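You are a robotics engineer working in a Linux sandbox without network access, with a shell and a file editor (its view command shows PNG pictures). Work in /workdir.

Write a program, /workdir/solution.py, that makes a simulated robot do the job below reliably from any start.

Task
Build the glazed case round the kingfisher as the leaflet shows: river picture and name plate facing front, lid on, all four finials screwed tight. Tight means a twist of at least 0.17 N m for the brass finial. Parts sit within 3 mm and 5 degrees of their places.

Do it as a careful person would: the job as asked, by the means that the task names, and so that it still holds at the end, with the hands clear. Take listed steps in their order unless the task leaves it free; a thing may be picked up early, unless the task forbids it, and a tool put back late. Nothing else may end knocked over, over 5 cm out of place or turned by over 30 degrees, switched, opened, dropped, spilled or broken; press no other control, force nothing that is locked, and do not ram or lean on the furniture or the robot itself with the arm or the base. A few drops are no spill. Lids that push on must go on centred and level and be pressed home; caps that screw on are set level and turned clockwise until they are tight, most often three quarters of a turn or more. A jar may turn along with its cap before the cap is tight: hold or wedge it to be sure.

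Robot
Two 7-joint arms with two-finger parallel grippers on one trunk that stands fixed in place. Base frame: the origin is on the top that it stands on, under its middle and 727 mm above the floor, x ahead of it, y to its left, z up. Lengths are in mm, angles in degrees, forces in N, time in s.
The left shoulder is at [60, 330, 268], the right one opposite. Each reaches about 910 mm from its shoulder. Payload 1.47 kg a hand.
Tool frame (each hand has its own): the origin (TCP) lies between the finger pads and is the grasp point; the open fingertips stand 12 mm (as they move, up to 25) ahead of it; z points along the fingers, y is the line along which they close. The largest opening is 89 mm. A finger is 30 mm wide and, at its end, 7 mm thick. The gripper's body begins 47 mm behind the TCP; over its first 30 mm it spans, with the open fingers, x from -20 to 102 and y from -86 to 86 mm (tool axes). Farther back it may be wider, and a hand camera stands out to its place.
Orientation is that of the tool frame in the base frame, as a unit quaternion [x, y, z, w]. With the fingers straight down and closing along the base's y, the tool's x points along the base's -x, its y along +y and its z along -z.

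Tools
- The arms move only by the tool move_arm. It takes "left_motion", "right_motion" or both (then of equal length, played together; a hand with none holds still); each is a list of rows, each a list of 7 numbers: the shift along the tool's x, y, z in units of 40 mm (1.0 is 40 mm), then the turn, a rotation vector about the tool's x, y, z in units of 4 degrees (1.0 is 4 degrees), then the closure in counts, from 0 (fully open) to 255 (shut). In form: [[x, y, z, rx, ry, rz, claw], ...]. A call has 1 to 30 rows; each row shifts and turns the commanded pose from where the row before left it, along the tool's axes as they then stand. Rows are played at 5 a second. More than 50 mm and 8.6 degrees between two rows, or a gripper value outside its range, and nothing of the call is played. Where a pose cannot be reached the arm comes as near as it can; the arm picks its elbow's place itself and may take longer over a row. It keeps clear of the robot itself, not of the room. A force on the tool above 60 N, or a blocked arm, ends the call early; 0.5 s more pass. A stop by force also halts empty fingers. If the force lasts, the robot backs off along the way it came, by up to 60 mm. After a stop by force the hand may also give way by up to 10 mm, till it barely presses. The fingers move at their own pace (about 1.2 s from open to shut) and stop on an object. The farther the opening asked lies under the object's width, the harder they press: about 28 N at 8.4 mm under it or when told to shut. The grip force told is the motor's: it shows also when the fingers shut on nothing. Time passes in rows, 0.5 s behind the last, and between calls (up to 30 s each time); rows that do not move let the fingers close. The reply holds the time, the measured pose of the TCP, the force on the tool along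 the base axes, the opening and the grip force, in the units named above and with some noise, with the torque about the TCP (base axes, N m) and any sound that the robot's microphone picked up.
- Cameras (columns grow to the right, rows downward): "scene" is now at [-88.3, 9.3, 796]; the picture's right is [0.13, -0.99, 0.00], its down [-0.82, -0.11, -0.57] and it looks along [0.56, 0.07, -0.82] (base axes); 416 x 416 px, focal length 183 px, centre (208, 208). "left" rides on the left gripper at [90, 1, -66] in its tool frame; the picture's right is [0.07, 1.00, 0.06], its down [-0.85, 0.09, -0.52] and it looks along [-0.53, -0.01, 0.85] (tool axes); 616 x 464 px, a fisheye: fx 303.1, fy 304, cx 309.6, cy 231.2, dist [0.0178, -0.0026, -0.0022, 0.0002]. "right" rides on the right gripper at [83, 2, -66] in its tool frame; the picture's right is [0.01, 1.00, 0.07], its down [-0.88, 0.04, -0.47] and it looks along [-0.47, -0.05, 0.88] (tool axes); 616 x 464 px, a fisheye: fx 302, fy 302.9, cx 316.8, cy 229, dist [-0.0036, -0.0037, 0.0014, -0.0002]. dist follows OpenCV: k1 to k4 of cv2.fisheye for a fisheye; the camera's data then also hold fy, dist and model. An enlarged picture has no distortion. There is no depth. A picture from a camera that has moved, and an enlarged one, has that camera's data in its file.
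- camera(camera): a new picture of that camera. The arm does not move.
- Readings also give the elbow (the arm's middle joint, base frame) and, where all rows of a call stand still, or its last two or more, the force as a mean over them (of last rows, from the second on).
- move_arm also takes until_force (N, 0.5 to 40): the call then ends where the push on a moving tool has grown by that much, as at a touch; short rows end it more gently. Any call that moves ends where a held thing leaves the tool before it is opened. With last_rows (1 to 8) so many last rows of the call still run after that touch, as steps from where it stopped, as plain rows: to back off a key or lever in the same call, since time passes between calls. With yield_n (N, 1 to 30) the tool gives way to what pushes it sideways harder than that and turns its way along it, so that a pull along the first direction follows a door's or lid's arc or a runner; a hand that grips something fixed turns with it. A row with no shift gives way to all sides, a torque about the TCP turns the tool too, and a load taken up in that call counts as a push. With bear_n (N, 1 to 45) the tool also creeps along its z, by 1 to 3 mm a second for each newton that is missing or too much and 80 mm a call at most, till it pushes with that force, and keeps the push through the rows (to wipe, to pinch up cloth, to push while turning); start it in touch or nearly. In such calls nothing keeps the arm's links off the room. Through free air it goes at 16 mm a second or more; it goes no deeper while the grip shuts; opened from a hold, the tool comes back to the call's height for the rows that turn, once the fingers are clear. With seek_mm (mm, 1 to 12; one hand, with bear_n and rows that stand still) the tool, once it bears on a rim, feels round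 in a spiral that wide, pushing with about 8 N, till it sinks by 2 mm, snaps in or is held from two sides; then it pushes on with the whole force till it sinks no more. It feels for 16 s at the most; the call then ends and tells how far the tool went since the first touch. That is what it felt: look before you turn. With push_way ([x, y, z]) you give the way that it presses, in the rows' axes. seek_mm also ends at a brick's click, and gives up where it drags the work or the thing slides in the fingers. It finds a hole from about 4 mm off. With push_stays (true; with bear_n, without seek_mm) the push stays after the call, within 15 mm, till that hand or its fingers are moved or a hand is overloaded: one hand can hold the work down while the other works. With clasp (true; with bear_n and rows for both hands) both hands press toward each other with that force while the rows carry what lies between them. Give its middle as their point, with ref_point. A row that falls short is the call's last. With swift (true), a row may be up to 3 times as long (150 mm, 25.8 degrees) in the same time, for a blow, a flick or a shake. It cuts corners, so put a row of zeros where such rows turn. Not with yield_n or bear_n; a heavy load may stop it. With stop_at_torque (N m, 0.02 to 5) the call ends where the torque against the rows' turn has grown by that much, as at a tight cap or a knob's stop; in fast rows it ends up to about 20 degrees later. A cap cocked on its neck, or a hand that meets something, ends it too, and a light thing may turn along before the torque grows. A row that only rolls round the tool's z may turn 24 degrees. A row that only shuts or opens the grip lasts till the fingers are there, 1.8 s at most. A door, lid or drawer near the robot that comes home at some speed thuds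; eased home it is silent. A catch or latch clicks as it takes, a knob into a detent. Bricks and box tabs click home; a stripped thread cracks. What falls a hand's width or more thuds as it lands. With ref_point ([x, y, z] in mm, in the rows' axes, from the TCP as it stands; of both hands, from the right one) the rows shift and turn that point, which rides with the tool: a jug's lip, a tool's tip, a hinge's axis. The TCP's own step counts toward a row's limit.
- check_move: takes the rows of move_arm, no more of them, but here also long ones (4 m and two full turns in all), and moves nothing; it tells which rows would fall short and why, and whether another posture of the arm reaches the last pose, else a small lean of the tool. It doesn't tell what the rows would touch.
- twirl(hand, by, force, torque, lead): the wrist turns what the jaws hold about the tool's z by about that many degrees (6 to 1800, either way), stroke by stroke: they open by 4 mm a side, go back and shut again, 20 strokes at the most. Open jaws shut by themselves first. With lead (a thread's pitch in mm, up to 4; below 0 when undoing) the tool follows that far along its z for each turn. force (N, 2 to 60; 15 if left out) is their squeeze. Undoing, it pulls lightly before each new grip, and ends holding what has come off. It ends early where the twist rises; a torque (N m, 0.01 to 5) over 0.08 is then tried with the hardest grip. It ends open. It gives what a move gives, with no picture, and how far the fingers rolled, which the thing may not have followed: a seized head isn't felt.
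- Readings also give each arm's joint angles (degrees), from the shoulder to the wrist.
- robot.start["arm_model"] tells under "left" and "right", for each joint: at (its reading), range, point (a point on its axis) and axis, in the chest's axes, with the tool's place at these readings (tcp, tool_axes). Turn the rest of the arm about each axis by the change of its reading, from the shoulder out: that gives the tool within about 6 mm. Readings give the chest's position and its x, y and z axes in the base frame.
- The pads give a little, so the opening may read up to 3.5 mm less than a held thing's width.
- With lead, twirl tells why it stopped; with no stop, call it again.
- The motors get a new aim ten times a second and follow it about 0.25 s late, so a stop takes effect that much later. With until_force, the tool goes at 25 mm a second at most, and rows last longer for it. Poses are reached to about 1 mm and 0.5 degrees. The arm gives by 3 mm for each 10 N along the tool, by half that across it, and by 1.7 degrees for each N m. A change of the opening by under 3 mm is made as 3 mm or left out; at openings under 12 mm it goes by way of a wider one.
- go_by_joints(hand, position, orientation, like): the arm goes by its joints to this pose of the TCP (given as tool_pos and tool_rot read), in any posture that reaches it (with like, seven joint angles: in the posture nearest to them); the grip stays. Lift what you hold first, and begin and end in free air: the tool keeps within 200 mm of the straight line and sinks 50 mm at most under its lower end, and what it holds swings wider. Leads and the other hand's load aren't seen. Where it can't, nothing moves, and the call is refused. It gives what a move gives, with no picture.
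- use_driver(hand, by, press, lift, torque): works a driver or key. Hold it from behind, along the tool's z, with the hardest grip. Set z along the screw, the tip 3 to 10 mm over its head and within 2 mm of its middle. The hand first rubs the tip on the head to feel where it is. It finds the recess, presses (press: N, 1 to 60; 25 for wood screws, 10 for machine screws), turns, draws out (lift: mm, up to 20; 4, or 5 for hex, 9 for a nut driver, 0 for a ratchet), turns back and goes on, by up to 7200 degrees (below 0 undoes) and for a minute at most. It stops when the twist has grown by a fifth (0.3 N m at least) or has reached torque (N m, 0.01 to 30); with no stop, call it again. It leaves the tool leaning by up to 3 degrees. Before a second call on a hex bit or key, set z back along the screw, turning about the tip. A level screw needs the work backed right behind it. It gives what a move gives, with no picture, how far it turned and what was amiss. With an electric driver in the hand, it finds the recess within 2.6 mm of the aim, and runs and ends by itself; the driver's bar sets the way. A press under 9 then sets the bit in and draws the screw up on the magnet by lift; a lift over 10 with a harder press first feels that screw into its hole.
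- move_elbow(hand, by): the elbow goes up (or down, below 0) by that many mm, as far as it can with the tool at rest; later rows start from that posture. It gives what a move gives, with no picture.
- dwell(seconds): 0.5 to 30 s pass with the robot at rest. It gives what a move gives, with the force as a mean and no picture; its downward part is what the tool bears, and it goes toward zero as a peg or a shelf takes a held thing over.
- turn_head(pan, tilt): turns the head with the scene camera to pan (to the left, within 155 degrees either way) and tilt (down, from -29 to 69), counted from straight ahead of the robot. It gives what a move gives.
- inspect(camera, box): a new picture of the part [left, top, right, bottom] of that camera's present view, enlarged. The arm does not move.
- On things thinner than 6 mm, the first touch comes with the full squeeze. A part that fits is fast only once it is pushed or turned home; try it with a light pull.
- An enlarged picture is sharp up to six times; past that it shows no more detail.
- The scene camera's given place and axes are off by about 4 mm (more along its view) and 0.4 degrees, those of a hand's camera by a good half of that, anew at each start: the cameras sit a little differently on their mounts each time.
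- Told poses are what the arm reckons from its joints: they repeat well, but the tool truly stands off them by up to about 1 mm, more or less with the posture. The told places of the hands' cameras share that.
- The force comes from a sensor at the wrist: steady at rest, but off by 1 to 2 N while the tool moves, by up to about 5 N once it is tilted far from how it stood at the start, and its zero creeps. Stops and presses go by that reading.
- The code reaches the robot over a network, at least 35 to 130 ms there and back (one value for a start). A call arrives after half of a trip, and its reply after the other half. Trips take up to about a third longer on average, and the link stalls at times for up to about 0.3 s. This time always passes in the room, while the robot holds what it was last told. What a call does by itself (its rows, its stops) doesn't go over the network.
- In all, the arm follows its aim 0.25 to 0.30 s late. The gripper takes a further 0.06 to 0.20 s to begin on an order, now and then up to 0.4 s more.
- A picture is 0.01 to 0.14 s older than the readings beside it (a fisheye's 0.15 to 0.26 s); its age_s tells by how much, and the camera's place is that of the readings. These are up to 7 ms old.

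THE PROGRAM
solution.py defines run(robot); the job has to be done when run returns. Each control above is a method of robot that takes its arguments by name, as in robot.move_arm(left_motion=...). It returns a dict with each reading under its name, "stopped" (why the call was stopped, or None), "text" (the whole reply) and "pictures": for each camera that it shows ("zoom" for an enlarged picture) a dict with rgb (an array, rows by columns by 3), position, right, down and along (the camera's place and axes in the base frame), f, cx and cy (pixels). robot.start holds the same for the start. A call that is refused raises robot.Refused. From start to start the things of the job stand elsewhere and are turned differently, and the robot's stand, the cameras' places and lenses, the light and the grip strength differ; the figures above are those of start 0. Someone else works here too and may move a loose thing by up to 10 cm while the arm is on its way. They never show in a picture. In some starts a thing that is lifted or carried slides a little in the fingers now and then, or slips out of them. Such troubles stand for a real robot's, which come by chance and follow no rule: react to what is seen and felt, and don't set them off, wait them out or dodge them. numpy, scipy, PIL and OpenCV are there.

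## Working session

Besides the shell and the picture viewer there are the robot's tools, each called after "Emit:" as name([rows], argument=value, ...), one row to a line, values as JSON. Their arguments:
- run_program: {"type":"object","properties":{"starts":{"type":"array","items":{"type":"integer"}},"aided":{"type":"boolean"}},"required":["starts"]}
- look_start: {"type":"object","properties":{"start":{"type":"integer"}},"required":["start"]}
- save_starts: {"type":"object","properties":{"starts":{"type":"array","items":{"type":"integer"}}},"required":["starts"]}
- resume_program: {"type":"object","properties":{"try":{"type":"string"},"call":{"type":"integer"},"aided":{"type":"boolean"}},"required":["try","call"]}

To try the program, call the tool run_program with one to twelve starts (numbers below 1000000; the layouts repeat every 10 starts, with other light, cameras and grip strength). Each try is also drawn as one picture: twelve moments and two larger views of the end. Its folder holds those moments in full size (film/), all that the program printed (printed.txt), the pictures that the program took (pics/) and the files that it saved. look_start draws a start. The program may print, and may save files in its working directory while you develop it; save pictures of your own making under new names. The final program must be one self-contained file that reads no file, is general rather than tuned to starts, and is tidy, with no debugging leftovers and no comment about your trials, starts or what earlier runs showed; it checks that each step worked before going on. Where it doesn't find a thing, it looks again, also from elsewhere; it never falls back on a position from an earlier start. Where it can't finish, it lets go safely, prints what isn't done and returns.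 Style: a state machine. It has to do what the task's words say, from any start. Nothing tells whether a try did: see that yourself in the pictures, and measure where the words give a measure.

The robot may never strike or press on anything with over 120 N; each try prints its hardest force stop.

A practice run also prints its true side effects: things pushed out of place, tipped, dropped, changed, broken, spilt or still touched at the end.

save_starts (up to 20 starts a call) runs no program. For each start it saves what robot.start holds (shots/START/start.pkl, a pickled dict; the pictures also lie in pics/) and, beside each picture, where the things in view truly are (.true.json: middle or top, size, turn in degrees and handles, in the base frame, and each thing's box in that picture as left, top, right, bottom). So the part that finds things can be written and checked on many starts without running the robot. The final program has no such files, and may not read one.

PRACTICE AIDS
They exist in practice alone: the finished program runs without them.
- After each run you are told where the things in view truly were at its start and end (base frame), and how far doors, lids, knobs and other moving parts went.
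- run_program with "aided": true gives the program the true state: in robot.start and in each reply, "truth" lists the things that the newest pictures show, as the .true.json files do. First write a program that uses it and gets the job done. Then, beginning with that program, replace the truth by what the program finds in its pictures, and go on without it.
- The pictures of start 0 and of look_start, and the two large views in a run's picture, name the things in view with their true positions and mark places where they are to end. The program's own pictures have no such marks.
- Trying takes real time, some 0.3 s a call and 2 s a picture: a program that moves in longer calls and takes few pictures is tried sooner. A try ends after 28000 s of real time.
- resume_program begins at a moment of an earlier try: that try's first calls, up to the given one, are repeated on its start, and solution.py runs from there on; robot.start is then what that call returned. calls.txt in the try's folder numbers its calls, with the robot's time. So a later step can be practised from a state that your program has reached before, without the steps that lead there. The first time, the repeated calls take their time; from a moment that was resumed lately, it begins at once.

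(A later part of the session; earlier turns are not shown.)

View /workdir/pics/m.png

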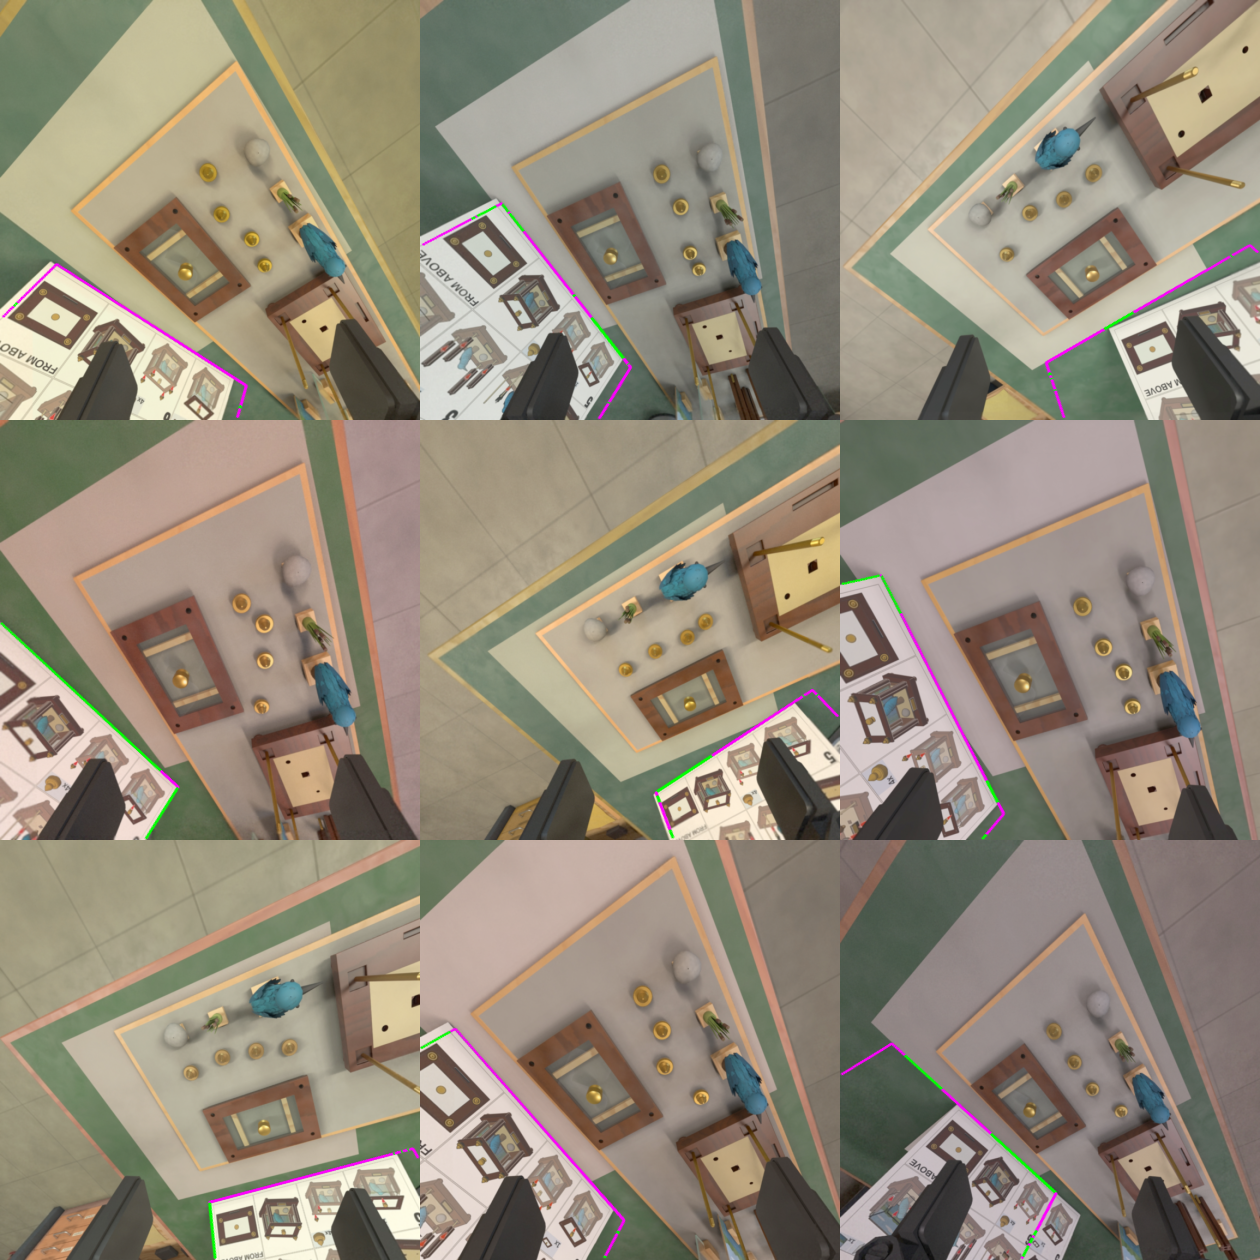

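```bash
cd /workdir && wc -l src/* && cat dev/easel_test.py && cat src/f_plan.py
```

```text
   210 src/a_geometry.py
   145 src/b_kit.py
   300 src/c_vision.py
   251 src/d_bench.py
   310 src/e_arm.py
   289 src/f_plan.py
   462 src/g_job.py
  1967 total
exec(open('dev/rec.py').read())
E=Shape([np.r_[box(226,110,-7,-4,(0,110)),box(226,1,255,259,(0,156))]])
ims=[]
for n in sys.argv[1:]:
    R=Rec(n); C=R.snaps[0]['case']; V=[R.view(i).halved() for i in ids_of(R,'survey')[:4]]; t0=time.time()
    fits=[refine(V,E,C@pose((x,y,0),yaw),(40,20,.1,.1,.1,5),30,slack=2.5,pivot=C@pose((x,y,0))) for x in(150,230) for y in(240,270,300) for yaw in(-6,2,10)]
    fits=sorted(fits,key=lambda f:-np.nan_to_num(f[1]))
    print(n[-3:],[(round(float(q),2),*(inverse(C)@P)[:2,3].round().astype(int).tolist(),round(heading_of((inverse(C)@P)[:,0]))) for P,q in fits[:6]],'%.1fs'%(time.time()-t0),flush=True)
    ims.append(overlay(max(V,key=lambda v:v.covers(v.project(apply(fits[0][0],E.edges[:,0]))).sum()),[(E,fits[0][0])],size=420))
show(ims,3)
# ---------------------------------------------------------------------------------- planning

TRANSIT = 290.0     # the least height of the TCP over the tray on the way between two places
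GAPE = 12.0         # how much wider than a part the fingers open
BITE = 14.0         # how far the fingers reach over the rim of a fallen pane
STAND_OFF = 110.0   # from how far a hand closes in on a part that the other holds
LOWEST = 33.0       # the least height at which a part is carried
CELL = 5.0          # of height maps


@dataclass
class Plan:
    """How one hand takes a part and where it brings it."""
    arm: Arm
    part: Part
    grasp: np.ndarray           # the tool's pose in the part's frame
    width: float                # of the part, between the fingers
    home: np.ndarray            # the part's pose where it is taken
    seat: np.ndarray = None     # the part's pose in the case's frame
    relay: "Plan" = None        # in place of a seat: the plan of the hand that takes a fallen part over
    aside: np.ndarray = None    # in place of both: the pose in which a part that is hemmed in is laid down
    cant: float = 0.0           # how much steeper than a fallen pane the fingers come in; it yields as it is lifted

    @property
    def rescue(self):
        return self.seat is None

    @property
    def opening(self):
        cos, sin, _ = direction(abs(self.cant))
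        return opening_for(self.width / cos + BITE * sin, self.rescue)

    @property
    def canted(self):
        """The turn from the grasp to the pose in which the fingers shut."""
        hinge = (FINGERTIP - BITE / 2) * UP
        return pose(hinge, roll=self.cant) @ pose(-hinge)


def opening_for(width, rescue=False):
    return min(width + GAPE * (0.65 if rescue else 1), WIDEST)


def cheapest(options, count=None):
    """Tuples that begin with a cost, in its order."""
    return sorted(options, key=lambda option: option[0])[:count]


def lifted(bench, arm, kind, place, grasp):
    """The tool pose right over that place, high enough for the part in hand to pass over the case."""
    tool = place @ grasp
    hang = tool[2, 3] - kind.shape.bottom(place)
    rise = UP * (bench.floor + max(TRANSIT, ROD_TIP * bench.scale + 28 + hang) - tool[2, 3])
    return arm.stretched(shifted(tool, rise), place[:3, 3] + rise)


def crowding(arm, tools, opening):
    """How much nearer than the robot allows the hand comes to its own column and to the other arm's shoulder."""
    points = np.vstack([apply(tool, hand_shape(round(opening)).corners) for tool in tools])
    points = points[points[:, 2] < 420, :2]
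    return sum(radius - length(points - owner.chain.shoulder[:2]).min(initial=radius)
               for owner, radius in ((arm, 85), (arm.other, 132)))


def strain(arm, way, opening):
    """The cost of a way up from a place; None beyond the arm's limits.

    It grows toward these, and as the upper arm sinks toward the leaflet that stands under it.
    """
    joints = [arm.chain.solve(tool) for tool in way]
    if any(angles is None or abs(angles[6]) > 160 for angles in joints):
        return None
    bend = max(68 - joints[1][3], 0) / 4 + max(joints[0][3] - 166, 0) / 2 + max(joints[0][1] - 47, 0)
    return abs(joints[0][6]) / 100 + bend + crowding(arm, way, opening)


def holds(shape, grasp, width):
    """Whether the shape lies between the pads in that grasp, and clear of the rest of the hand."""
    x, y, z = (skin := apply(inverse(grasp), shape.skin)).T
    on_pads = (np.abs(x) < 11) & (np.abs(y) > 0.3 * width) & (np.abs(z - fingertip(width) + 16) < 13.5)
    return on_pads.any() and hand_shape(round(width) + 2).gap(skin).min() > -2


def hand_gap(grasp, width, other_grasp, other_width):
    """How near two hands come that hold the same part."""
    points = apply(inverse(grasp) @ other_grasp, hand_shape(round(other_width)).skin)
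    return hand_shape(round(width)).gap(points[length(points) < 150]).min()


def meetings(bench, arm, grasp, other_grasp):
    """The costs and poses of a part high over the tray's back in which both hands reach it, each from its side."""
    point, frame = apply(bench.trays[1], (0, 90, TRANSIT + 50)), pose()
    frame[:3, :3] = Rotation.align_vectors([(1, 0, 0)], [(grasp - other_grasp)[:3, 2]])[0].as_matrix()
    for heading, roll in itertools.product((60, 90, 120), range(0, 360, 30)):
        place = pose(point, -arm.sign * heading, 0, roll) @ frame @ pose(-(grasp + other_grasp)[:3, 3] / 2)
        tools = place @ grasp, place @ other_grasp, place @ other_grasp @ pose(-STAND_OFF * UP)
        if max(tool[2, 2] for tool in tools) < 0.15:
            joints = [owner.chain.solve(tool, 15) for owner, tool in zip((arm, arm.other, arm.other), tools)]
            if all(angles is not None and abs(angles[5]) > 15 for angles in joints):
                yield np.sum(np.abs(joints)[:, [4, 6]] / (90, 150)) + sum(tool[2, 2] for tool in tools), place


def height_map(points, half):
    """The highest of the points over each cell of a square round the origin."""
    heights = np.full((2 * half + 1,) * 2, -1e3)
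    np.maximum.at(heights, cell_of(points, half), points[:, 2])
    return heights


def cell_of(points, half):
    return tuple(np.int16(points[..., axis] / CELL + half + 0.5).clip(0, 2 * half) for axis in (0, 1))


def peril(ways):
    """A measure of the harm that a fall does on ways (case's frame); the table ends just in front of the tray."""
    _, y, z = np.moveaxis(np.linspace(ways[:-1], ways[1:], 7)[1::2], -1, 0)
    return (length(np.diff(ways, axis=0)) * (0.05 + np.exp(-(y + 90).clip(0) / (15 + 0.45 * z)).mean(0))).sum(0)


def low_way(bench, plan):
    """Tool poses that take the part in hand toward its seat in two legs, low and far from the table's edge."""
    arm, back = plan.arm, inverse(bench.case)
    skin = apply(back @ arm.aim @ inverse(plan.grasp), plan.part.kind.shape.skin)
    foot = np.r_[skin[:, :2].mean(0), skin[:, 2].min()]
    belly = height_map(foot - np.r_[skin, apply(back @ arm.aim, hand_shape(round(plan.width)).skin)], 45)
    ground = grey_dilation(height_map(apply(back, bench.obstacles(but=plan.part)), 100), size=5)
    least = (grey_dilation(ground, footprint=belly > -1e3, structure=belly) + 15).clip(max(foot[2], LOWEST))

    def tool_at(point):
        return shifted(arm.aim, bench.case[:3, :3] @ (point - foot))

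    def in_reach(spot):
        tools = tool_at(spot), at_height(tool_at(spot), bench.floor + TRANSIT + 35)
        return strain(arm, tools, plan.width) is not None and not crowding(arm, tools, plan.width)

    spots = foot + 35 * np.array(list(itertools.product(range(-14, 15), range(8), [0])))
    spots = np.array([foot] + [spot for spot in spots if abs(spot[0]) < 360 and spot[1] < 160 and in_reach(spot)])
    legs = np.array([least[cell_of(np.linspace(spot, spots, 64), 100)].max(0) for spot in spots])
    bend, end = np.indices(legs.shape).reshape(2, -1)
    ways = spots[[0 * bend, 0 * bend, bend, bend, end, end, end]]
    ways[1:3, :, 2], ways[3:5, :, 2], ways[5:, :, 2] = legs[0, bend], legs[bend, end], ROD_TIP * bench.scale + 28
    ways[6, :, :2] = plan.seat[:2, 3]
    way = ways[:5, peril(ways).argmin()]
    return [tool_at(point) for before, point in zip(way, way[1:]) if length(point - before) > 3]


class Planner:
    """Chooses the part, arm and grasp for a seat that leave the most room. Shuns blocked (arm, tool pose) pairs."""

    def __init__(self, bench, arms, kind, seat, blocked):
        self.bench, self.arms, self.kind, self.blocked = bench, arms, kind, blocked
        self.turns = [pose(yaw=yaw) for yaw in range(0, 360, kind.symmetry)]
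        target, loose = bench.case @ seat, bench.loose(kind)
        in_the_way = [part for part in loose if length((part.place - target)[:2, 3]) < 30]
        self.clouds = {part: bench.obstacles(but=part) for part in in_the_way or loose}
        cloud = next(iter(self.clouds.values()))
        self.puts = [(grasp, width, self.best_turns(target, grasp, width, cloud, kind.entry + 20))
                     for grasp, width in [*kind.grasps, *kind.second_grasps]]

    def plan(self):
        for way in (self.direct, self.relayed, self.aside):
            for _, plan in cheapest(option for part in self.clouds for option in way(part)):
                return plan
        raise Setback(f"no hand can take the {self.kind.name} to its place")

    def costs(self, place, grasp, opening, cloud, stroke, brush=0.0):
        """The cost of that grasp at that place, with each arm that reaches there; it may brush things by so much."""
        tool = place @ grasp
        room = clearance(tool, opening, cloud) + brush if tilt_of(tool) > 128 else 0
        for arm in self.arms if room > 0 else ():
            way = tool, shifted(tool, stroke * UP), lifted(self.bench, arm, self.kind, place, grasp)
            cost, eye = strain(arm, way, opening), arm.mount[:3, 3]
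            bans = sum(arm is who and length(apply(where, eye) - apply(tool, eye)) < 40 for who, where in self.blocked)
            if cost is not None:
                yield cost + 60 / (room + 1) + 8 * bans, arm

    def best_turns(self, place, grasp, width, *details):
        """For each arm that reaches there: the cost and the best of the part's like poses."""
        places = [place @ turn for turn in self.turns]
        if tilt_of(place) > UPRIGHT:
            hand, ground = hand_shape(round(width)), self.kind.shape.bottom(place)
            places = [turned for turned in places if hand.bottom(turned @ grasp) > ground + 2]
        options = cheapest((cost, arm, turned) for turned in places
                           for cost, arm in self.costs(turned, grasp, opening_for(width), *details))
        return {arm: (cost, turned) for cost, arm, turned in reversed(options)}

    def direct(self, part):
        """Costs and plans by which one hand takes the part to the seat."""
        bench = self.bench
        for grasp, width, puts in self.puts[:len(self.kind.grasps)]:
            picks = self.best_turns(part.place, grasp, width, self.clouds[part], 60) if puts else {}
            for arm, (cost, place) in picks.items():
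                if arm in puts:
                    x, y, _ = apply(inverse(bench.case), place[:3, 3])
                    cost += puts[arm][0] + self.kind.lean(grasp) / 8 + length(grasp[:2, 3]) / 12 - y / 30
                    cost += 2 * (arm.sign * x * bench.case[1, 0] < 0)
                    yield cost, Plan(arm, part, grasp, width, place, inverse(bench.case) @ puts[arm][1])

    def clasps(self, part, waist, width, step, brush):
        """Costs and plans by which a hand takes a lying part from above, round that waist."""
        shape, hand, waist = self.kind.shape, hand_shape(round(width)), part.place @ waist
        ground, cloud = shape.bottom(part.place), self.clouds[part]
        cloud, depth = cloud[cloud[:, 2] > ground + 3], min(shape.high[1] + 2, 7)
        for turn, lean in itertools.product(range(0, 360, step), range(-36, 37, 9)):
            across = waist[:3, :3] @ direction(turn)
            if abs(across[2]) < np.sin(np.radians(min(step / 2, 35))):
                tool = frame_of(waist[:3, 3], across, unit(across * across[2] - UP))
                tool = tool @ pose(pitch=lean) @ pose(UP * (depth - fingertip(width)))
                tool = shifted(tool, UP * max(ground - 1 - hand.bottom(tool), 0))
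                plan = Plan(None, part, inverse(part.place) @ tool, width, part.place)
                if holds(shape, plan.grasp, width):
                    for cost, arm in self.costs(part.place, plan.grasp, plan.opening, cloud, 60, brush):
                        yield cost + abs(lean) / 6, replace(plan, arm=arm)

    def pinches(self, part, point, brush):
        """Costs and plans by which a hand takes a fallen pane by its faces, at that point of its rim."""
        shape, cloud = self.kind.shape, self.clouds[part]
        inward = unit(np.isclose(point, shape.low) - 1.0 * np.isclose(point, shape.high))
        off_centre = length(np.cross(point - shape.middle, inward))
        for side, cant in itertools.product((-1, 1), range(-48, 49, 12)):
            grasp = frame_of(point + (BITE - FINGERTIP) * inward, (0, side, 0), inward)
            plan = Plan(None, part, grasp, 2 * shape.high[1], part.place, cant=cant)
            if hand_shape(round(plan.opening)).bottom(part.place @ grasp @ plan.canted) > self.bench.floor + 1:
                for cost, arm in self.costs(part.place, grasp @ plan.canted, plan.opening, cloud, 60, brush):
                    yield cost + abs(cant) / 12 + off_centre / 20, replace(plan, arm=arm)

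    def rescues(self, part, brush=0.0):
        """Costs and plans by which a hand picks up a fallen part: the best few for each way to hold it."""
        ways = [self.clasps(part, *waist, brush) for waist in self.kind.waists if waist[1] < WIDEST - 2]
        ways += [self.pinches(part, point, brush) for point in rim_of(self.kind.shape, 4) if self.kind.sheet]
        return [option for way in ways for option in cheapest(way, 8)]

    def takers(self, giver):
        """Costs and plans by which the other hand takes the part from the giver's, and on to the seat."""
        arm = giver.arm.other
        for (grasp, width, puts), turn in itertools.product(self.puts, self.turns):
            if arm in puts and (self.kind.symmetry > 90 or abs((turn @ grasp)[:, 1] @ giver.grasp[:, 1]) < 0.09):
                gap = hand_gap(giver.grasp, giver.width, turn @ grasp, width)
                seat = inverse(self.bench.case) @ puts[arm][1] @ inverse(turn)
                if gap > 0.5:
                    cost = puts[arm][0] + self.kind.lean(grasp) / 8 + 8 / gap
                    yield cost, Plan(arm, giver.part, turn @ grasp, width, None, seat)

    def relays(self, givers):
        """The likeliest of the givers' costs and plans, each with the plan of the hand that takes the part over."""
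        flip = self.kind.turned(0, 180)
        flipped = [(cost, replace(plan, home=plan.home @ flip, grasp=flip @ plan.grasp)) for cost, plan in givers]
        pairs = [(cost + more, giver, taker) for cost, giver in givers + flipped * self.kind.reversible
                 for more, taker in cheapest(self.takers(giver), 2)]
        for cost, giver, taker in cheapest(pairs, 24):
            for more, place in cheapest(meetings(self.bench, giver.arm, giver.grasp, taker.grasp), 1):
                yield cost + more, replace(giver, relay=replace(taker, home=place))

    def relayed(self, part):
        """Costs and plans by which one hand picks the part up and the other takes it to the seat."""
        return self.relays(self.rescues(part))

    def aside(self, part):
        """Costs and plans by which a part that is hemmed in is laid on the free felt behind the case."""
        shape, cloud = self.kind.shape, self.clouds[part]
        spot, foot = apply(self.bench.trays[1], (0, 100, 0)), apply(part.place, shape.middle)
        foot[2] = shape.bottom(part.place)
        places = [pose(spot, yaw) @ pose(-foot) @ part.place for yaw in range(0, 360, 30)]
        rooms = [(shape.gap(apply(inverse(place), cloud)).min(), place) for place in places]
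        givers = [(cost, plan) for cost, plan in self.rescues(part, brush=2.5) if not plan.cant]
        for (cost, plan), (room, place) in itertools.product(cheapest(givers, 6), rooms):
            if room > 10 and length(spot - foot) > 30:
                for more, arm in self.costs(place, plan.grasp, plan.opening, cloud, 60):
                    if arm is plan.arm:
                        yield cost + more - room / 10, replace(plan, aside=place)


def plan_watch(arm, part, point, seated):
    """Where an arm best sees the part in the other hand and the point under it, clear of that hand's way down."""
    worker, options = arm.other, []
    postures = (worker.read("joint angles"), worker.chain.solve(seated))
    bones = np.vstack([worker.bones(joints) for joints in postures if joints is not None])
    back = inverse(worker.tool)
    skin = apply(back @ part.place, part.kind.shape.skin[::3])
    for heading, distance in itertools.product(range(40, 171, 10), (340, 400)):
        tool = arm.vantage(point, arm.sign * heading, 76, distance)
        joints = arm.chain.solve(tool, margin=10)
        if joints is not None and length(arm.bones(joints)[:, None] - bones).min() > 190:
            eye = apply(back @ tool, arm.mount[:3, 3])
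            shown = 1 - hand_shape(round(worker.width)).hides(skin, eye).mean()
            options.append((np.sqrt(shown) * (0.5 + min(abs(unit(eye)[1]), 0.8)) - distance / 4000, tool))
    return max(options, key=lambda option: option[0], default=(0, None))[1]
```

```bash
cd /workdir && cat src/g_job.py
```

```text
# ---------------------------------------------------------------------------------- the job

class Job:
    """A state machine: each state is a method that does one step, checks it and returns the next state."""

    SETBACKS = 5        # allowed for each part
    SURVEYS = 30        # allowed in all

    def __init__(self, robot):
        self.readings = dict(robot.start)
        self.arms = [Arm(robot, side, self.readings) for side in ("left", "right")]
        self.arms[1].other, self.arms[0].other = self.arms
        self.bench = self.plan = None
        self.guesses = self.guess_plinth()
        self.surveys = 0
        self.setbacks = collections.Counter()
        self.trouble = None
        self.blocked = []

    def run(self):
        state = self.wake
        while state:
            try:
                state = state()
            except (Setback, ValueError, cv2.error) as setback:
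                print(f"{state.__name__}: {setback}")
                built = sum(part.seat is not None for part in self.bench.parts) if self.bench else -1
                self.setbacks[built] += 1
                self.trouble = setback
                state = self.recover if self.setbacks[built] <= self.SETBACKS else self.give_up

    # ------------------------------------------------------------------------------ states

    def wake(self):
        """Get both hands up and out of the way."""
        for arm in self.arms:
            arm.rise(TRANSIT + 30)
            arm.park()
        return self.survey if self.bench else self.find_plinth

    def find_plinth(self):
        """Look at the plinth from all sides, which tells its place and size and each camera's errors."""
        rough, results = next(self.guesses, None), []
        if rough is None:
            return self.give_up
        scale = USUAL_SCALE
        for arm in self.arms:
            shape = plinth_shape(scale)
            poses = [tool for count, distance in ((3, 265), (4, 420))
                     for tool in arm.orbit(apply(rough, 70 * UP), count, (0, 22, 42), distance, 230)]
            views = arm.tour(poses, apply(rough, shape.corners))
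            result = measure_plinth(views, rough, scale)
            if result is None:
                raise Setback("the plinth is not where the scene camera saw it")
            arm.correction, rough, scale = arm.correction @ result[0], *result[1:]
            beside = np.array(list(itertools.product((-145, -130, 130, 145), range(-60, 100, 10), [0])))
            felt = [view.tints(apply(rough, beside * scale), [(shape, rough)]) for view in views]
            arm.grey = arm.grey + np.median(np.vstack(felt), axis=0)
            results.append((rough[:3, 3], rough[:3, 0], scale))
        position, axis, scale = (np.mean(values, axis=0) for values in zip(*results))
        for arm, result in zip(self.arms, results):
            arm.bias = position - result[0]
            arm.aim = shifted(arm.aim, arm.bias)
        self.bench = Bench(pose(position, heading_of(axis)), scale)
        return self.survey

    def survey(self):
        """Find all loose parts: at first as laid out, later from new places and also fallen or on the case."""
        bench, reliefs = self.bench, {}
        if self.surveys == self.SURVEYS:
            return self.give_up
        earlier, self.surveys = self.surveys, self.surveys + 1
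        for arm, tray in zip(self.arms, bench.trays[::2]):
            reliefs[self.look_over(tray, arm)] = (0, LOW_DECK) if earlier else ()
        if earlier:
            relief = self.look_over(bench.trays[1], self.arms[earlier % 2])
            bench.follow_case(relief.views)
            reliefs[relief] = 0, bench.deck
        bench.review(reliefs)
        bench.discover(reliefs)
        return self.search if isinstance(self.trouble, Lost) else self.choose

    def search(self):
        """Look for parts that have rolled off the tray, behind it and at its ends."""
        bench, arm = self.bench, self.arms[self.surveys % 2]
        for x, y in OUTSKIRTS:
            if not bench.complete:
                with contextlib.suppress(Blocked):
                    bench.discover({self.look_over(bench.case @ pose((x, y, 0)), arm): (MAT,)})
        return self.choose

    def choose(self):
        """Plan the leaflet's next step."""
        bench = self.bench
        for kind in bench.kinds:
            for seat in bench.free_seats(kind):
                if not bench.loose(kind):
                    raise Lost(f"no {kind.name} is to be seen")
                self.plan = Planner(bench, self.arms, kind, seat, self.blocked).plan()
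                self.plan.part.place = self.plan.home
                return self.approach
        return self.finish

    def approach(self):
        """Bring the open hand over the part, and see on the way that the part is still there."""
        plan, bench = self.plan, self.bench
        arm, part, kind = plan.arm, plan.part, plan.part.kind
        arm.other.park()
        arm.grip(plan.opening)
        arm.swing(arm.raised(self.poised_tool(), bench.floor + TRANSIT))
        for near in (False, True):
            view = arm.look(apply(part.place, kind.shape.corners), 15)
            part.place, support = bench.examine([view], kind, part.place, part, 0.4)
            if support < FOUND or near and np.isnan(support):
                raise Setback(f"the {kind.name} is not where it was")
            tool = self.poised_tool()
            if arm.glide(arm.raised(tool, tool[2, 3]), touch=10 if tilt_of(part.place) > UPRIGHT else None):
                raise Blocked(f"the hand met something over the {kind.name}")
        plan.home = part.place
        return self.pick

    def pick(self):
        """Lower the hand by touch and shut it. Round a lying part the fingertips may come down on the tray."""
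        plan = self.plan
        arm, part, kind = plan.arm, plan.part, plan.part.kind
        tool = part.place @ plan.grasp @ plan.canted
        if arm.glide(tool, touch=6):
            if not plan.rescue or arm.tool[2, 3] > tool[2, 3] + 10:
                raise Setback(f"the hand met something on its way to the {kind.name}")
            arm.glide(at_height(arm.aim, arm.tool[2, 3] + fingertip(plan.width) - fingertip(plan.opening) + 0.7))
        arm.trim(tool)
        self.clutch(plan)
        on_rod = kind.thread and not plan.rescue and length((part.place - self.bench.case @ plan.seat)[:2, 3]) < 3
        return self.screw if on_rod else self.lift

    def lift(self):
        """Ease the part out of its holder, and carry it low toward the case if all that is on the tray is known.

        A pane that the fingers cannot span goes straight up instead, since it is lost once it lies flat.
        """
        plan, bench = self.plan, self.bench
        arm, kind = plan.arm, plan.part.kind
        arm.glide(shifted(arm.aim, 25 * (plan.home[:3, 2] if tilt_of(plan.home) < UPRIGHT else UP)), speed=40)
        too_wide = kind.sheet and 2 * kind.shape.high[0] > WIDEST
        if bench.complete and not (plan.rescue or too_wide):
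            with contextlib.suppress(Blocked):
                for tool in low_way(bench, plan):
                    arm.glide(tool)
        return self.onward()

    def lay_aside(self):
        """Lay a part that was hemmed in where the hands have room round it."""
        self.put_down(self.plan.aside)
        self.bench.parts.remove(self.plan.part)
        self.plan = None
        return self.wake

    def present(self):
        """Show the front of a flat part that was picked up lying to the other hand, to see which way up it is."""
        plan, bench = self.plan, self.bench
        arm, part, kind = plan.arm, plan.part, plan.part.kind
        looks = [pose(kind.shape.middle, 0, spin, -90) @ pose(pitch=slant) @ pose((-30, 0, -170))
                 for spin in range(0, 360, 90) for slant in (0, 40)]
        shows = [(cost, place, look) for look in looks for cost, place in meetings(bench, arm, plan.grasp, look)]
        for _, place, look in cheapest(shows, 3):
            with contextlib.suppress(Blocked):
                self.hold_up(place)
                arm.other.swing(place @ look)
                break
        self.feel_part()
        views = [owner.look(apply(part.place, kind.shape.corners), 25) for owner in self.arms]
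        self.gauge(views, 1.5)
        turn = inverse(part.place) @ right_way(views, kind, part.place, ())[0]
        plan.home, plan.grasp = plan.home @ turn, inverse(turn) @ plan.grasp
        planner = Planner(bench, self.arms, kind, plan.relay.seat, self.blocked)
        for _, self.plan in cheapest(planner.relays([(0, plan)]), 1):
            return self.hand_over
        raise Blocked(f"the other hand cannot take the {kind.name} over")

    def hand_over(self):
        """Pass a part that was picked up lying to the other hand, which takes it the right way up."""
        giver, taker, part = self.plan, self.plan.relay, self.plan.part
        corners = part.kind.shape.corners
        self.hold_up(taker.home)
        taker.arm.grip(taker.opening)
        taker.arm.swing(taker.home @ taker.grasp @ pose(-STAND_OFF * UP))
        for distance, doubt in ((50, 1.0), (35, 0.4)):
            self.feel_part()
            self.gauge([arm.look(apply(part.place, corners), 12) for arm in self.arms], doubt)
            taker.arm.glide(part.place @ taker.grasp @ pose(-distance * UP), touch=6)
        if taker.arm.glide(part.place @ taker.grasp, touch=6):
            raise Setback(f"the second hand met something on its way to the {part.kind.name}")
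        self.clutch(taker)
        giver.arm.grip(giver.opening)
        upright = pose((*giver.home[:2, 3], self.bench.floor - corners[:, 2].min()),
                       heading_of((self.bench.case @ taker.seat)[:, 0]))
        self.plan = replace(taker, home=upright)
        giver.arm.glide(giver.arm.aim @ pose(-STAND_OFF * UP))
        giver.arm.park()
        return self.carry

    def carry(self):
        """Take the part over its seat, and bring the other hand's camera beside it."""
        plan, bench = self.plan, self.bench
        arm, part = plan.arm, plan.part
        self.bring_over(bench.case @ plan.seat)
        watch = plan_watch(arm.other, part, at_height(part.place, bench.floor + 225)[:3, 3], self.seated_tool(0))
        if watch is not None:
            with contextlib.suppress(Blocked):
                arm.other.swing(watch)
        return self.align

    def align(self):
        """Measure how the part sits in the hand, and hold it right over its seat."""
        plan, kind = self.plan, self.plan.part.kind
        self.feel_part()
        self.gauge(self.look_on(), 1.0)
        if clearance(self.seated_tool(0), plan.width, self.bench.obstacles(but=plan.part)) < 0:
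            raise Blocked(f"the {kind.name} sits so askew that the hand has no room at its seat")
        plan.arm.glide(self.seated_tool(kind.entry + 22))
        self.feel_part()
        self.gauge(self.look_on(), 0.4)
        if plan.arm.glide(self.seated_tool(kind.entry + 4), touch=6):
            raise Setback(f"the {kind.name} met something over its seat")
        return self.insert

    def insert(self):
        """Lower the part by touch; where it meets a rim, try again a little to the side."""
        arm, kind = self.plan.arm, self.plan.part.kind
        for x, y in ((0, 0), (1, 0), (-1, 0), (0, 1.2), (0, -1.2), (2, 0), (-2, 0)):
            side = arm.aim[:3, :2] @ (x, y) * (1, 1, 0)
            above = shifted(self.seated_tool(kind.entry + 4), side)
            arm.glide(above)
            arm.trim(above)
            inside = max(kind.entry - 14, kind.thread - 3)
            arm.glide(at_height(arm.aim, self.seated_tool(inside)[2, 3]), speed=12, touch=4)
            if self.height() < kind.entry - min(0.45 * (kind.entry - kind.thread), 7):
                return self.screw if kind.thread else self.press
            arm.rise(above[2, 3])
        raise Setback(f"the {kind.name} does not find its way in")

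    def press(self):
        """Push the part home; if the hand stops short, see whether the part has slid ahead of it."""
        arm, kind = self.plan.arm, self.plan.part.kind
        for force in (6, 14):
            if self.height() > 0.8:
                arm.glide(at_height(arm.aim, self.seated_tool(-3)[2, 3]), touch=force)
            if self.height() < 1.5:
                return self.release
            self.feel_part()
            self.gauge(self.look_on(), 1.0)
        if self.height() > 2:
            raise Setback(f"the {kind.name} sticks {self.height():.0f} mm over its seat")
        return self.release

    def screw(self):
        """Turn the finial till it is tight; if it jams while it is still high, turn it back and begin anew."""
        plan, arm = self.plan, self.plan.arm
        grasp, plan.width = plan.part.kind.grasps[0]
        upright = pose(yaw=heading_of(plan.grasp[:, 1]) + 90) @ grasp
        if length(turn_between(plan.grasp, upright)) > 1.5 or length((plan.grasp - upright)[:3, 3]) > 1.5:
            height, plan.grasp = self.height(), upright
            arm.grip(plan.opening)
            arm.glide(self.seated_tool(height), speed=30)
            arm.trim(self.seated_tool(height))
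        for _ in range(8):
            if arm.twirl(720):
                if self.height() > 2:
                    plan.part.place = arm.tool @ inverse(plan.grasp)
                    self.gauge(self.look_on(), 1.0)
                if self.height() < 2:
                    return self.release
                arm.twirl(-400)
        raise Setback("the finial does not get tight")

    def release(self):
        """Let go and draw the hand straight up."""
        plan = self.plan
        plan.arm.grip(plan.opening)
        plan.part.place = self.bench.case @ plan.seat
        plan.arm.glide(shifted(plan.arm.aim, 20 * UP), speed=50)
        plan.arm.rise(self.bench.floor + TRANSIT)
        return self.verify

    def verify(self):
        """See that the part sits where it belongs."""
        plan, bench = self.plan, self.bench
        part, kind = plan.part, plan.part.kind
        views = self.look_on()
        near, far = (refine(views, kind.shape, bench.case @ plan.seat, np.multiply(reach / 10, (3, 3, 6, 2, 2, 4)),
                            reach, bench.solids(part), kind.slack) for reach in (1.9, 5))
        part.place, support = far if far[1] > near[1] + 0.05 else near
        if support < 0.8 * FOUND or not bench.sits(part, plan.seat):
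            raise Setback(f"the {kind.name} does not sit in its place")
        part.seat = plan.seat
        return self.choose

    def finish(self):
        for arm in self.arms:
            arm.park()
        print("The case is built and all four finials are tight.")

    def recover(self):
        """Back off; go on with the part if it is still in the hand, else look for it anew."""
        plan = self.plan
        if plan is None:
            return self.wake
        arm = plan.arm
        self.part_hands()
        if arm.aim[2, 3] < self.bench.floor + TRANSIT - 20:
            arm.glide(shifted(arm.aim, 20 * UP), speed=40)
        if isinstance(self.trouble, Blocked):
            at_seat = arm.holding and not plan.rescue
            self.blocked.append((arm, self.seated_tool(0) if at_seat else plan.home @ plan.grasp @ plan.canted))
            if arm.holding:
                self.put_down(plan.home)
        if arm.holding:
            return self.onward()
        if plan.part.seat is None:
            self.bench.parts.remove(plan.part)
        self.plan = None
        return self.wake

    def give_up(self):
        """Put back what a hand holds, get clear and tell what is left to do."""
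        with contextlib.suppress(Setback):
            if self.plan:
                self.part_hands()
                if self.plan.arm.holding:
                    self.put_down(self.plan.home)
        with contextlib.suppress(Setback):
            self.wake()
        kinds = self.bench.kinds if self.bench else ()
        left = [f"{kind.name} x {len(self.bench.free_seats(kind))}" for kind in kinds if self.bench.free_seats(kind)]
        print("Not done:", ", ".join(left) or "the plinth was not found")

    # ------------------------------------------------------------------------------ helpers

    def guess_plinth(self):
        """Poses where the scene camera sees something like the plinth, turning the head when they run out."""
        arm = self.arms[0]
        for pan in (0, 35, -35):
            arm.call("turn_head", pan=pan, tilt=55)
            arm.call("inspect", camera="scene", box=[133, 133, 283, 283])
            picture = self.readings["pictures"]["zoom"]
            view = View(picture, camera_pose(picture))
            middle = view.eye - view.camera[:3, 2] * view.eye[2] / view.camera[2, 2]
            yield from Relief([view], pose(middle), 350, 3).search(plinth_shape(USUAL_SCALE), pose(), 360, 2)

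    def look_over(self, spot, first):
        """The relief round a spot, from fine pictures by that arm, and by the other if it gets too few."""
        slant, distance = ((14, 440), (22, 370), (27, 400))[self.surveys % 3]
        views = []
        for arm in (first, first.other):
            if len(views) < 4:
                poses = arm.orbit(apply(spot, 40 * UP), 4, [slant], distance, self.bench.floor + TRANSIT)
                views += arm.tour(poses, apply(spot, box(170, 170, 0, 90)), fine=True)
        if len(views) < 2:
            raise Blocked("the hands cannot look at the table")
        return Relief(views, spot, 220)

    def onward(self):
        """The state that takes the part in hand further."""
        if self.plan.relay:
            return self.present if self.plan.part.kind.flat else self.hand_over
        return self.lay_aside if self.plan.rescue else self.carry

    def poised_tool(self):
        """The tool pose a little over the part from which the hand goes straight in for it."""
        plan, part = self.plan, self.plan.part
        tool = part.place @ plan.grasp @ plan.canted
        rise = apply(part.place, part.kind.shape.corners)[:, 2].max() + 40 - tool[2, 3]
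        return shifted(tool, way_out(tool) * rise / way_out(tool)[2])

    def seated_tool(self, height):
        """The tool pose that holds the part so high over its seat."""
        return shifted(self.bench.case @ self.plan.seat @ self.plan.grasp, height * UP)

    def height(self):
        """How high over its seat the part in hand is."""
        return self.plan.arm.tool[2, 3] - self.seated_tool(0)[2, 3]

    def look_on(self):
        """Views of the part and the case from both hands, made to agree on the case."""
        bench, arm, part = self.bench, self.plan.arm, self.plan.part
        corners = apply(part.place, part.kind.shape.corners)
        scene = np.r_[corners, apply(bench.case, bench.plinth.corners)]
        views = [arm.look(scene), arm.other.look(scene), arm.other.look(corners, 20)]
        bench.follow_case(views)
        return views

    def clutch(self, plan):
        """Shut the fingers, and check by their opening that they have the part."""
        arm = plan.arm
        arm.grip(0)
        if not plan.width - 4 < arm.width < (plan.opening - 2 if plan.cant else plan.width + 3) or not arm.holding:
            arm.grip(plan.opening)
            raise Setback(f"the fingers missed the {plan.part.kind.name}")
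        if plan.relay:
            plan.grasp = inverse(plan.part.place) @ arm.tool @ inverse(plan.canted)

    def feel_part(self):
        """Check that the part is still in the hand, and reckon where it is."""
        plan = self.plan
        if not plan.arm.holding:
            raise Setback(f"the {plan.part.kind.name} slipped out of the fingers")
        plan.part.place = plan.arm.tool @ inverse(plan.grasp)

    def gauge(self, views, doubt):
        """Measure where the part sits in the hand; it may have slid down, or tipped about the line between the pads."""
        plan, part, kind = self.plan, self.plan.part, self.plan.part.kind
        pads, screens = plan.arm.tool @ pose(15 * UP), self.bench.solids(part)

        def fit(slide, tip, size):
            spread = np.array([4 * size, 0.8, 4 * size, *kind.wobble]) * (1, 1, 1, 1, size, 1)
            guess = shifted(pads, -slide * UP) @ pose(pitch=tip) @ inverse(pads) @ part.place
            place, support = refine(views, kind.shape, guess, spread, 10 * size, screens, kind.slack, pads)
            return 0.02 * (slide > 0) + 0.1 * (tip != 0) - np.nan_to_num(support), place

        fits = [fit(0, 0, doubt)] + [fit(slide, 0, 0.7) for slide in range(6, 31, 6)]
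        if all(-cost < SURE for cost, _ in fits):
            fits += [fit(slide, tip, 0.9) for slide in (0, 7) for tip in range(-54, 55, 9) if tip]
        cost, place = cheapest(fits)[0]
        if -cost < FOUND:
            raise Setback(f"the {kind.name} cannot be made out in the hand")
        part.place, plan.grasp = place, inverse(place) @ plan.arm.tool

    def part_hands(self):
        """If the hands are close together, draw back the one that does not carry the part."""
        arm = self.plan.arm.other
        if length((arm.aim - arm.other.aim)[:3, 3]) < STAND_OFF + 40:
            arm.grip(opening_for(arm.width))
            arm.glide(arm.aim @ pose(-STAND_OFF * UP))

    def hold_up(self, place):
        """Lift the part in hand and bring it into that pose in free air."""
        plan = self.plan
        plan.arm.other.park()
        plan.arm.rise(self.bench.floor + TRANSIT + 50)
        plan.arm.swing(place @ plan.grasp, apply(inverse(plan.grasp), plan.part.kind.shape.corners))

    def bring_over(self, place):
        """Lift the part in hand and carry it over that place."""
        plan = self.plan
        arm, part = plan.arm, plan.part
        target = lifted(self.bench, arm, part.kind, place, plan.grasp)
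        arm.rise(target[2, 3])
        arm.swing(target, apply(inverse(plan.grasp), part.kind.shape.corners))
        part.place = arm.tool @ inverse(plan.grasp)

    def put_down(self, place):
        """Set the part in hand down at that place, by touch, and let go."""
        plan, arm = self.plan, self.plan.arm
        arm.other.park()
        self.bring_over(place)
        arm.glide(shifted(place @ plan.grasp, 60 * UP))
        arm.glide(shifted(place @ plan.grasp, -2 * UP), touch=4)
        arm.grip(plan.opening)


def run(robot):
    Job(robot).run()
```

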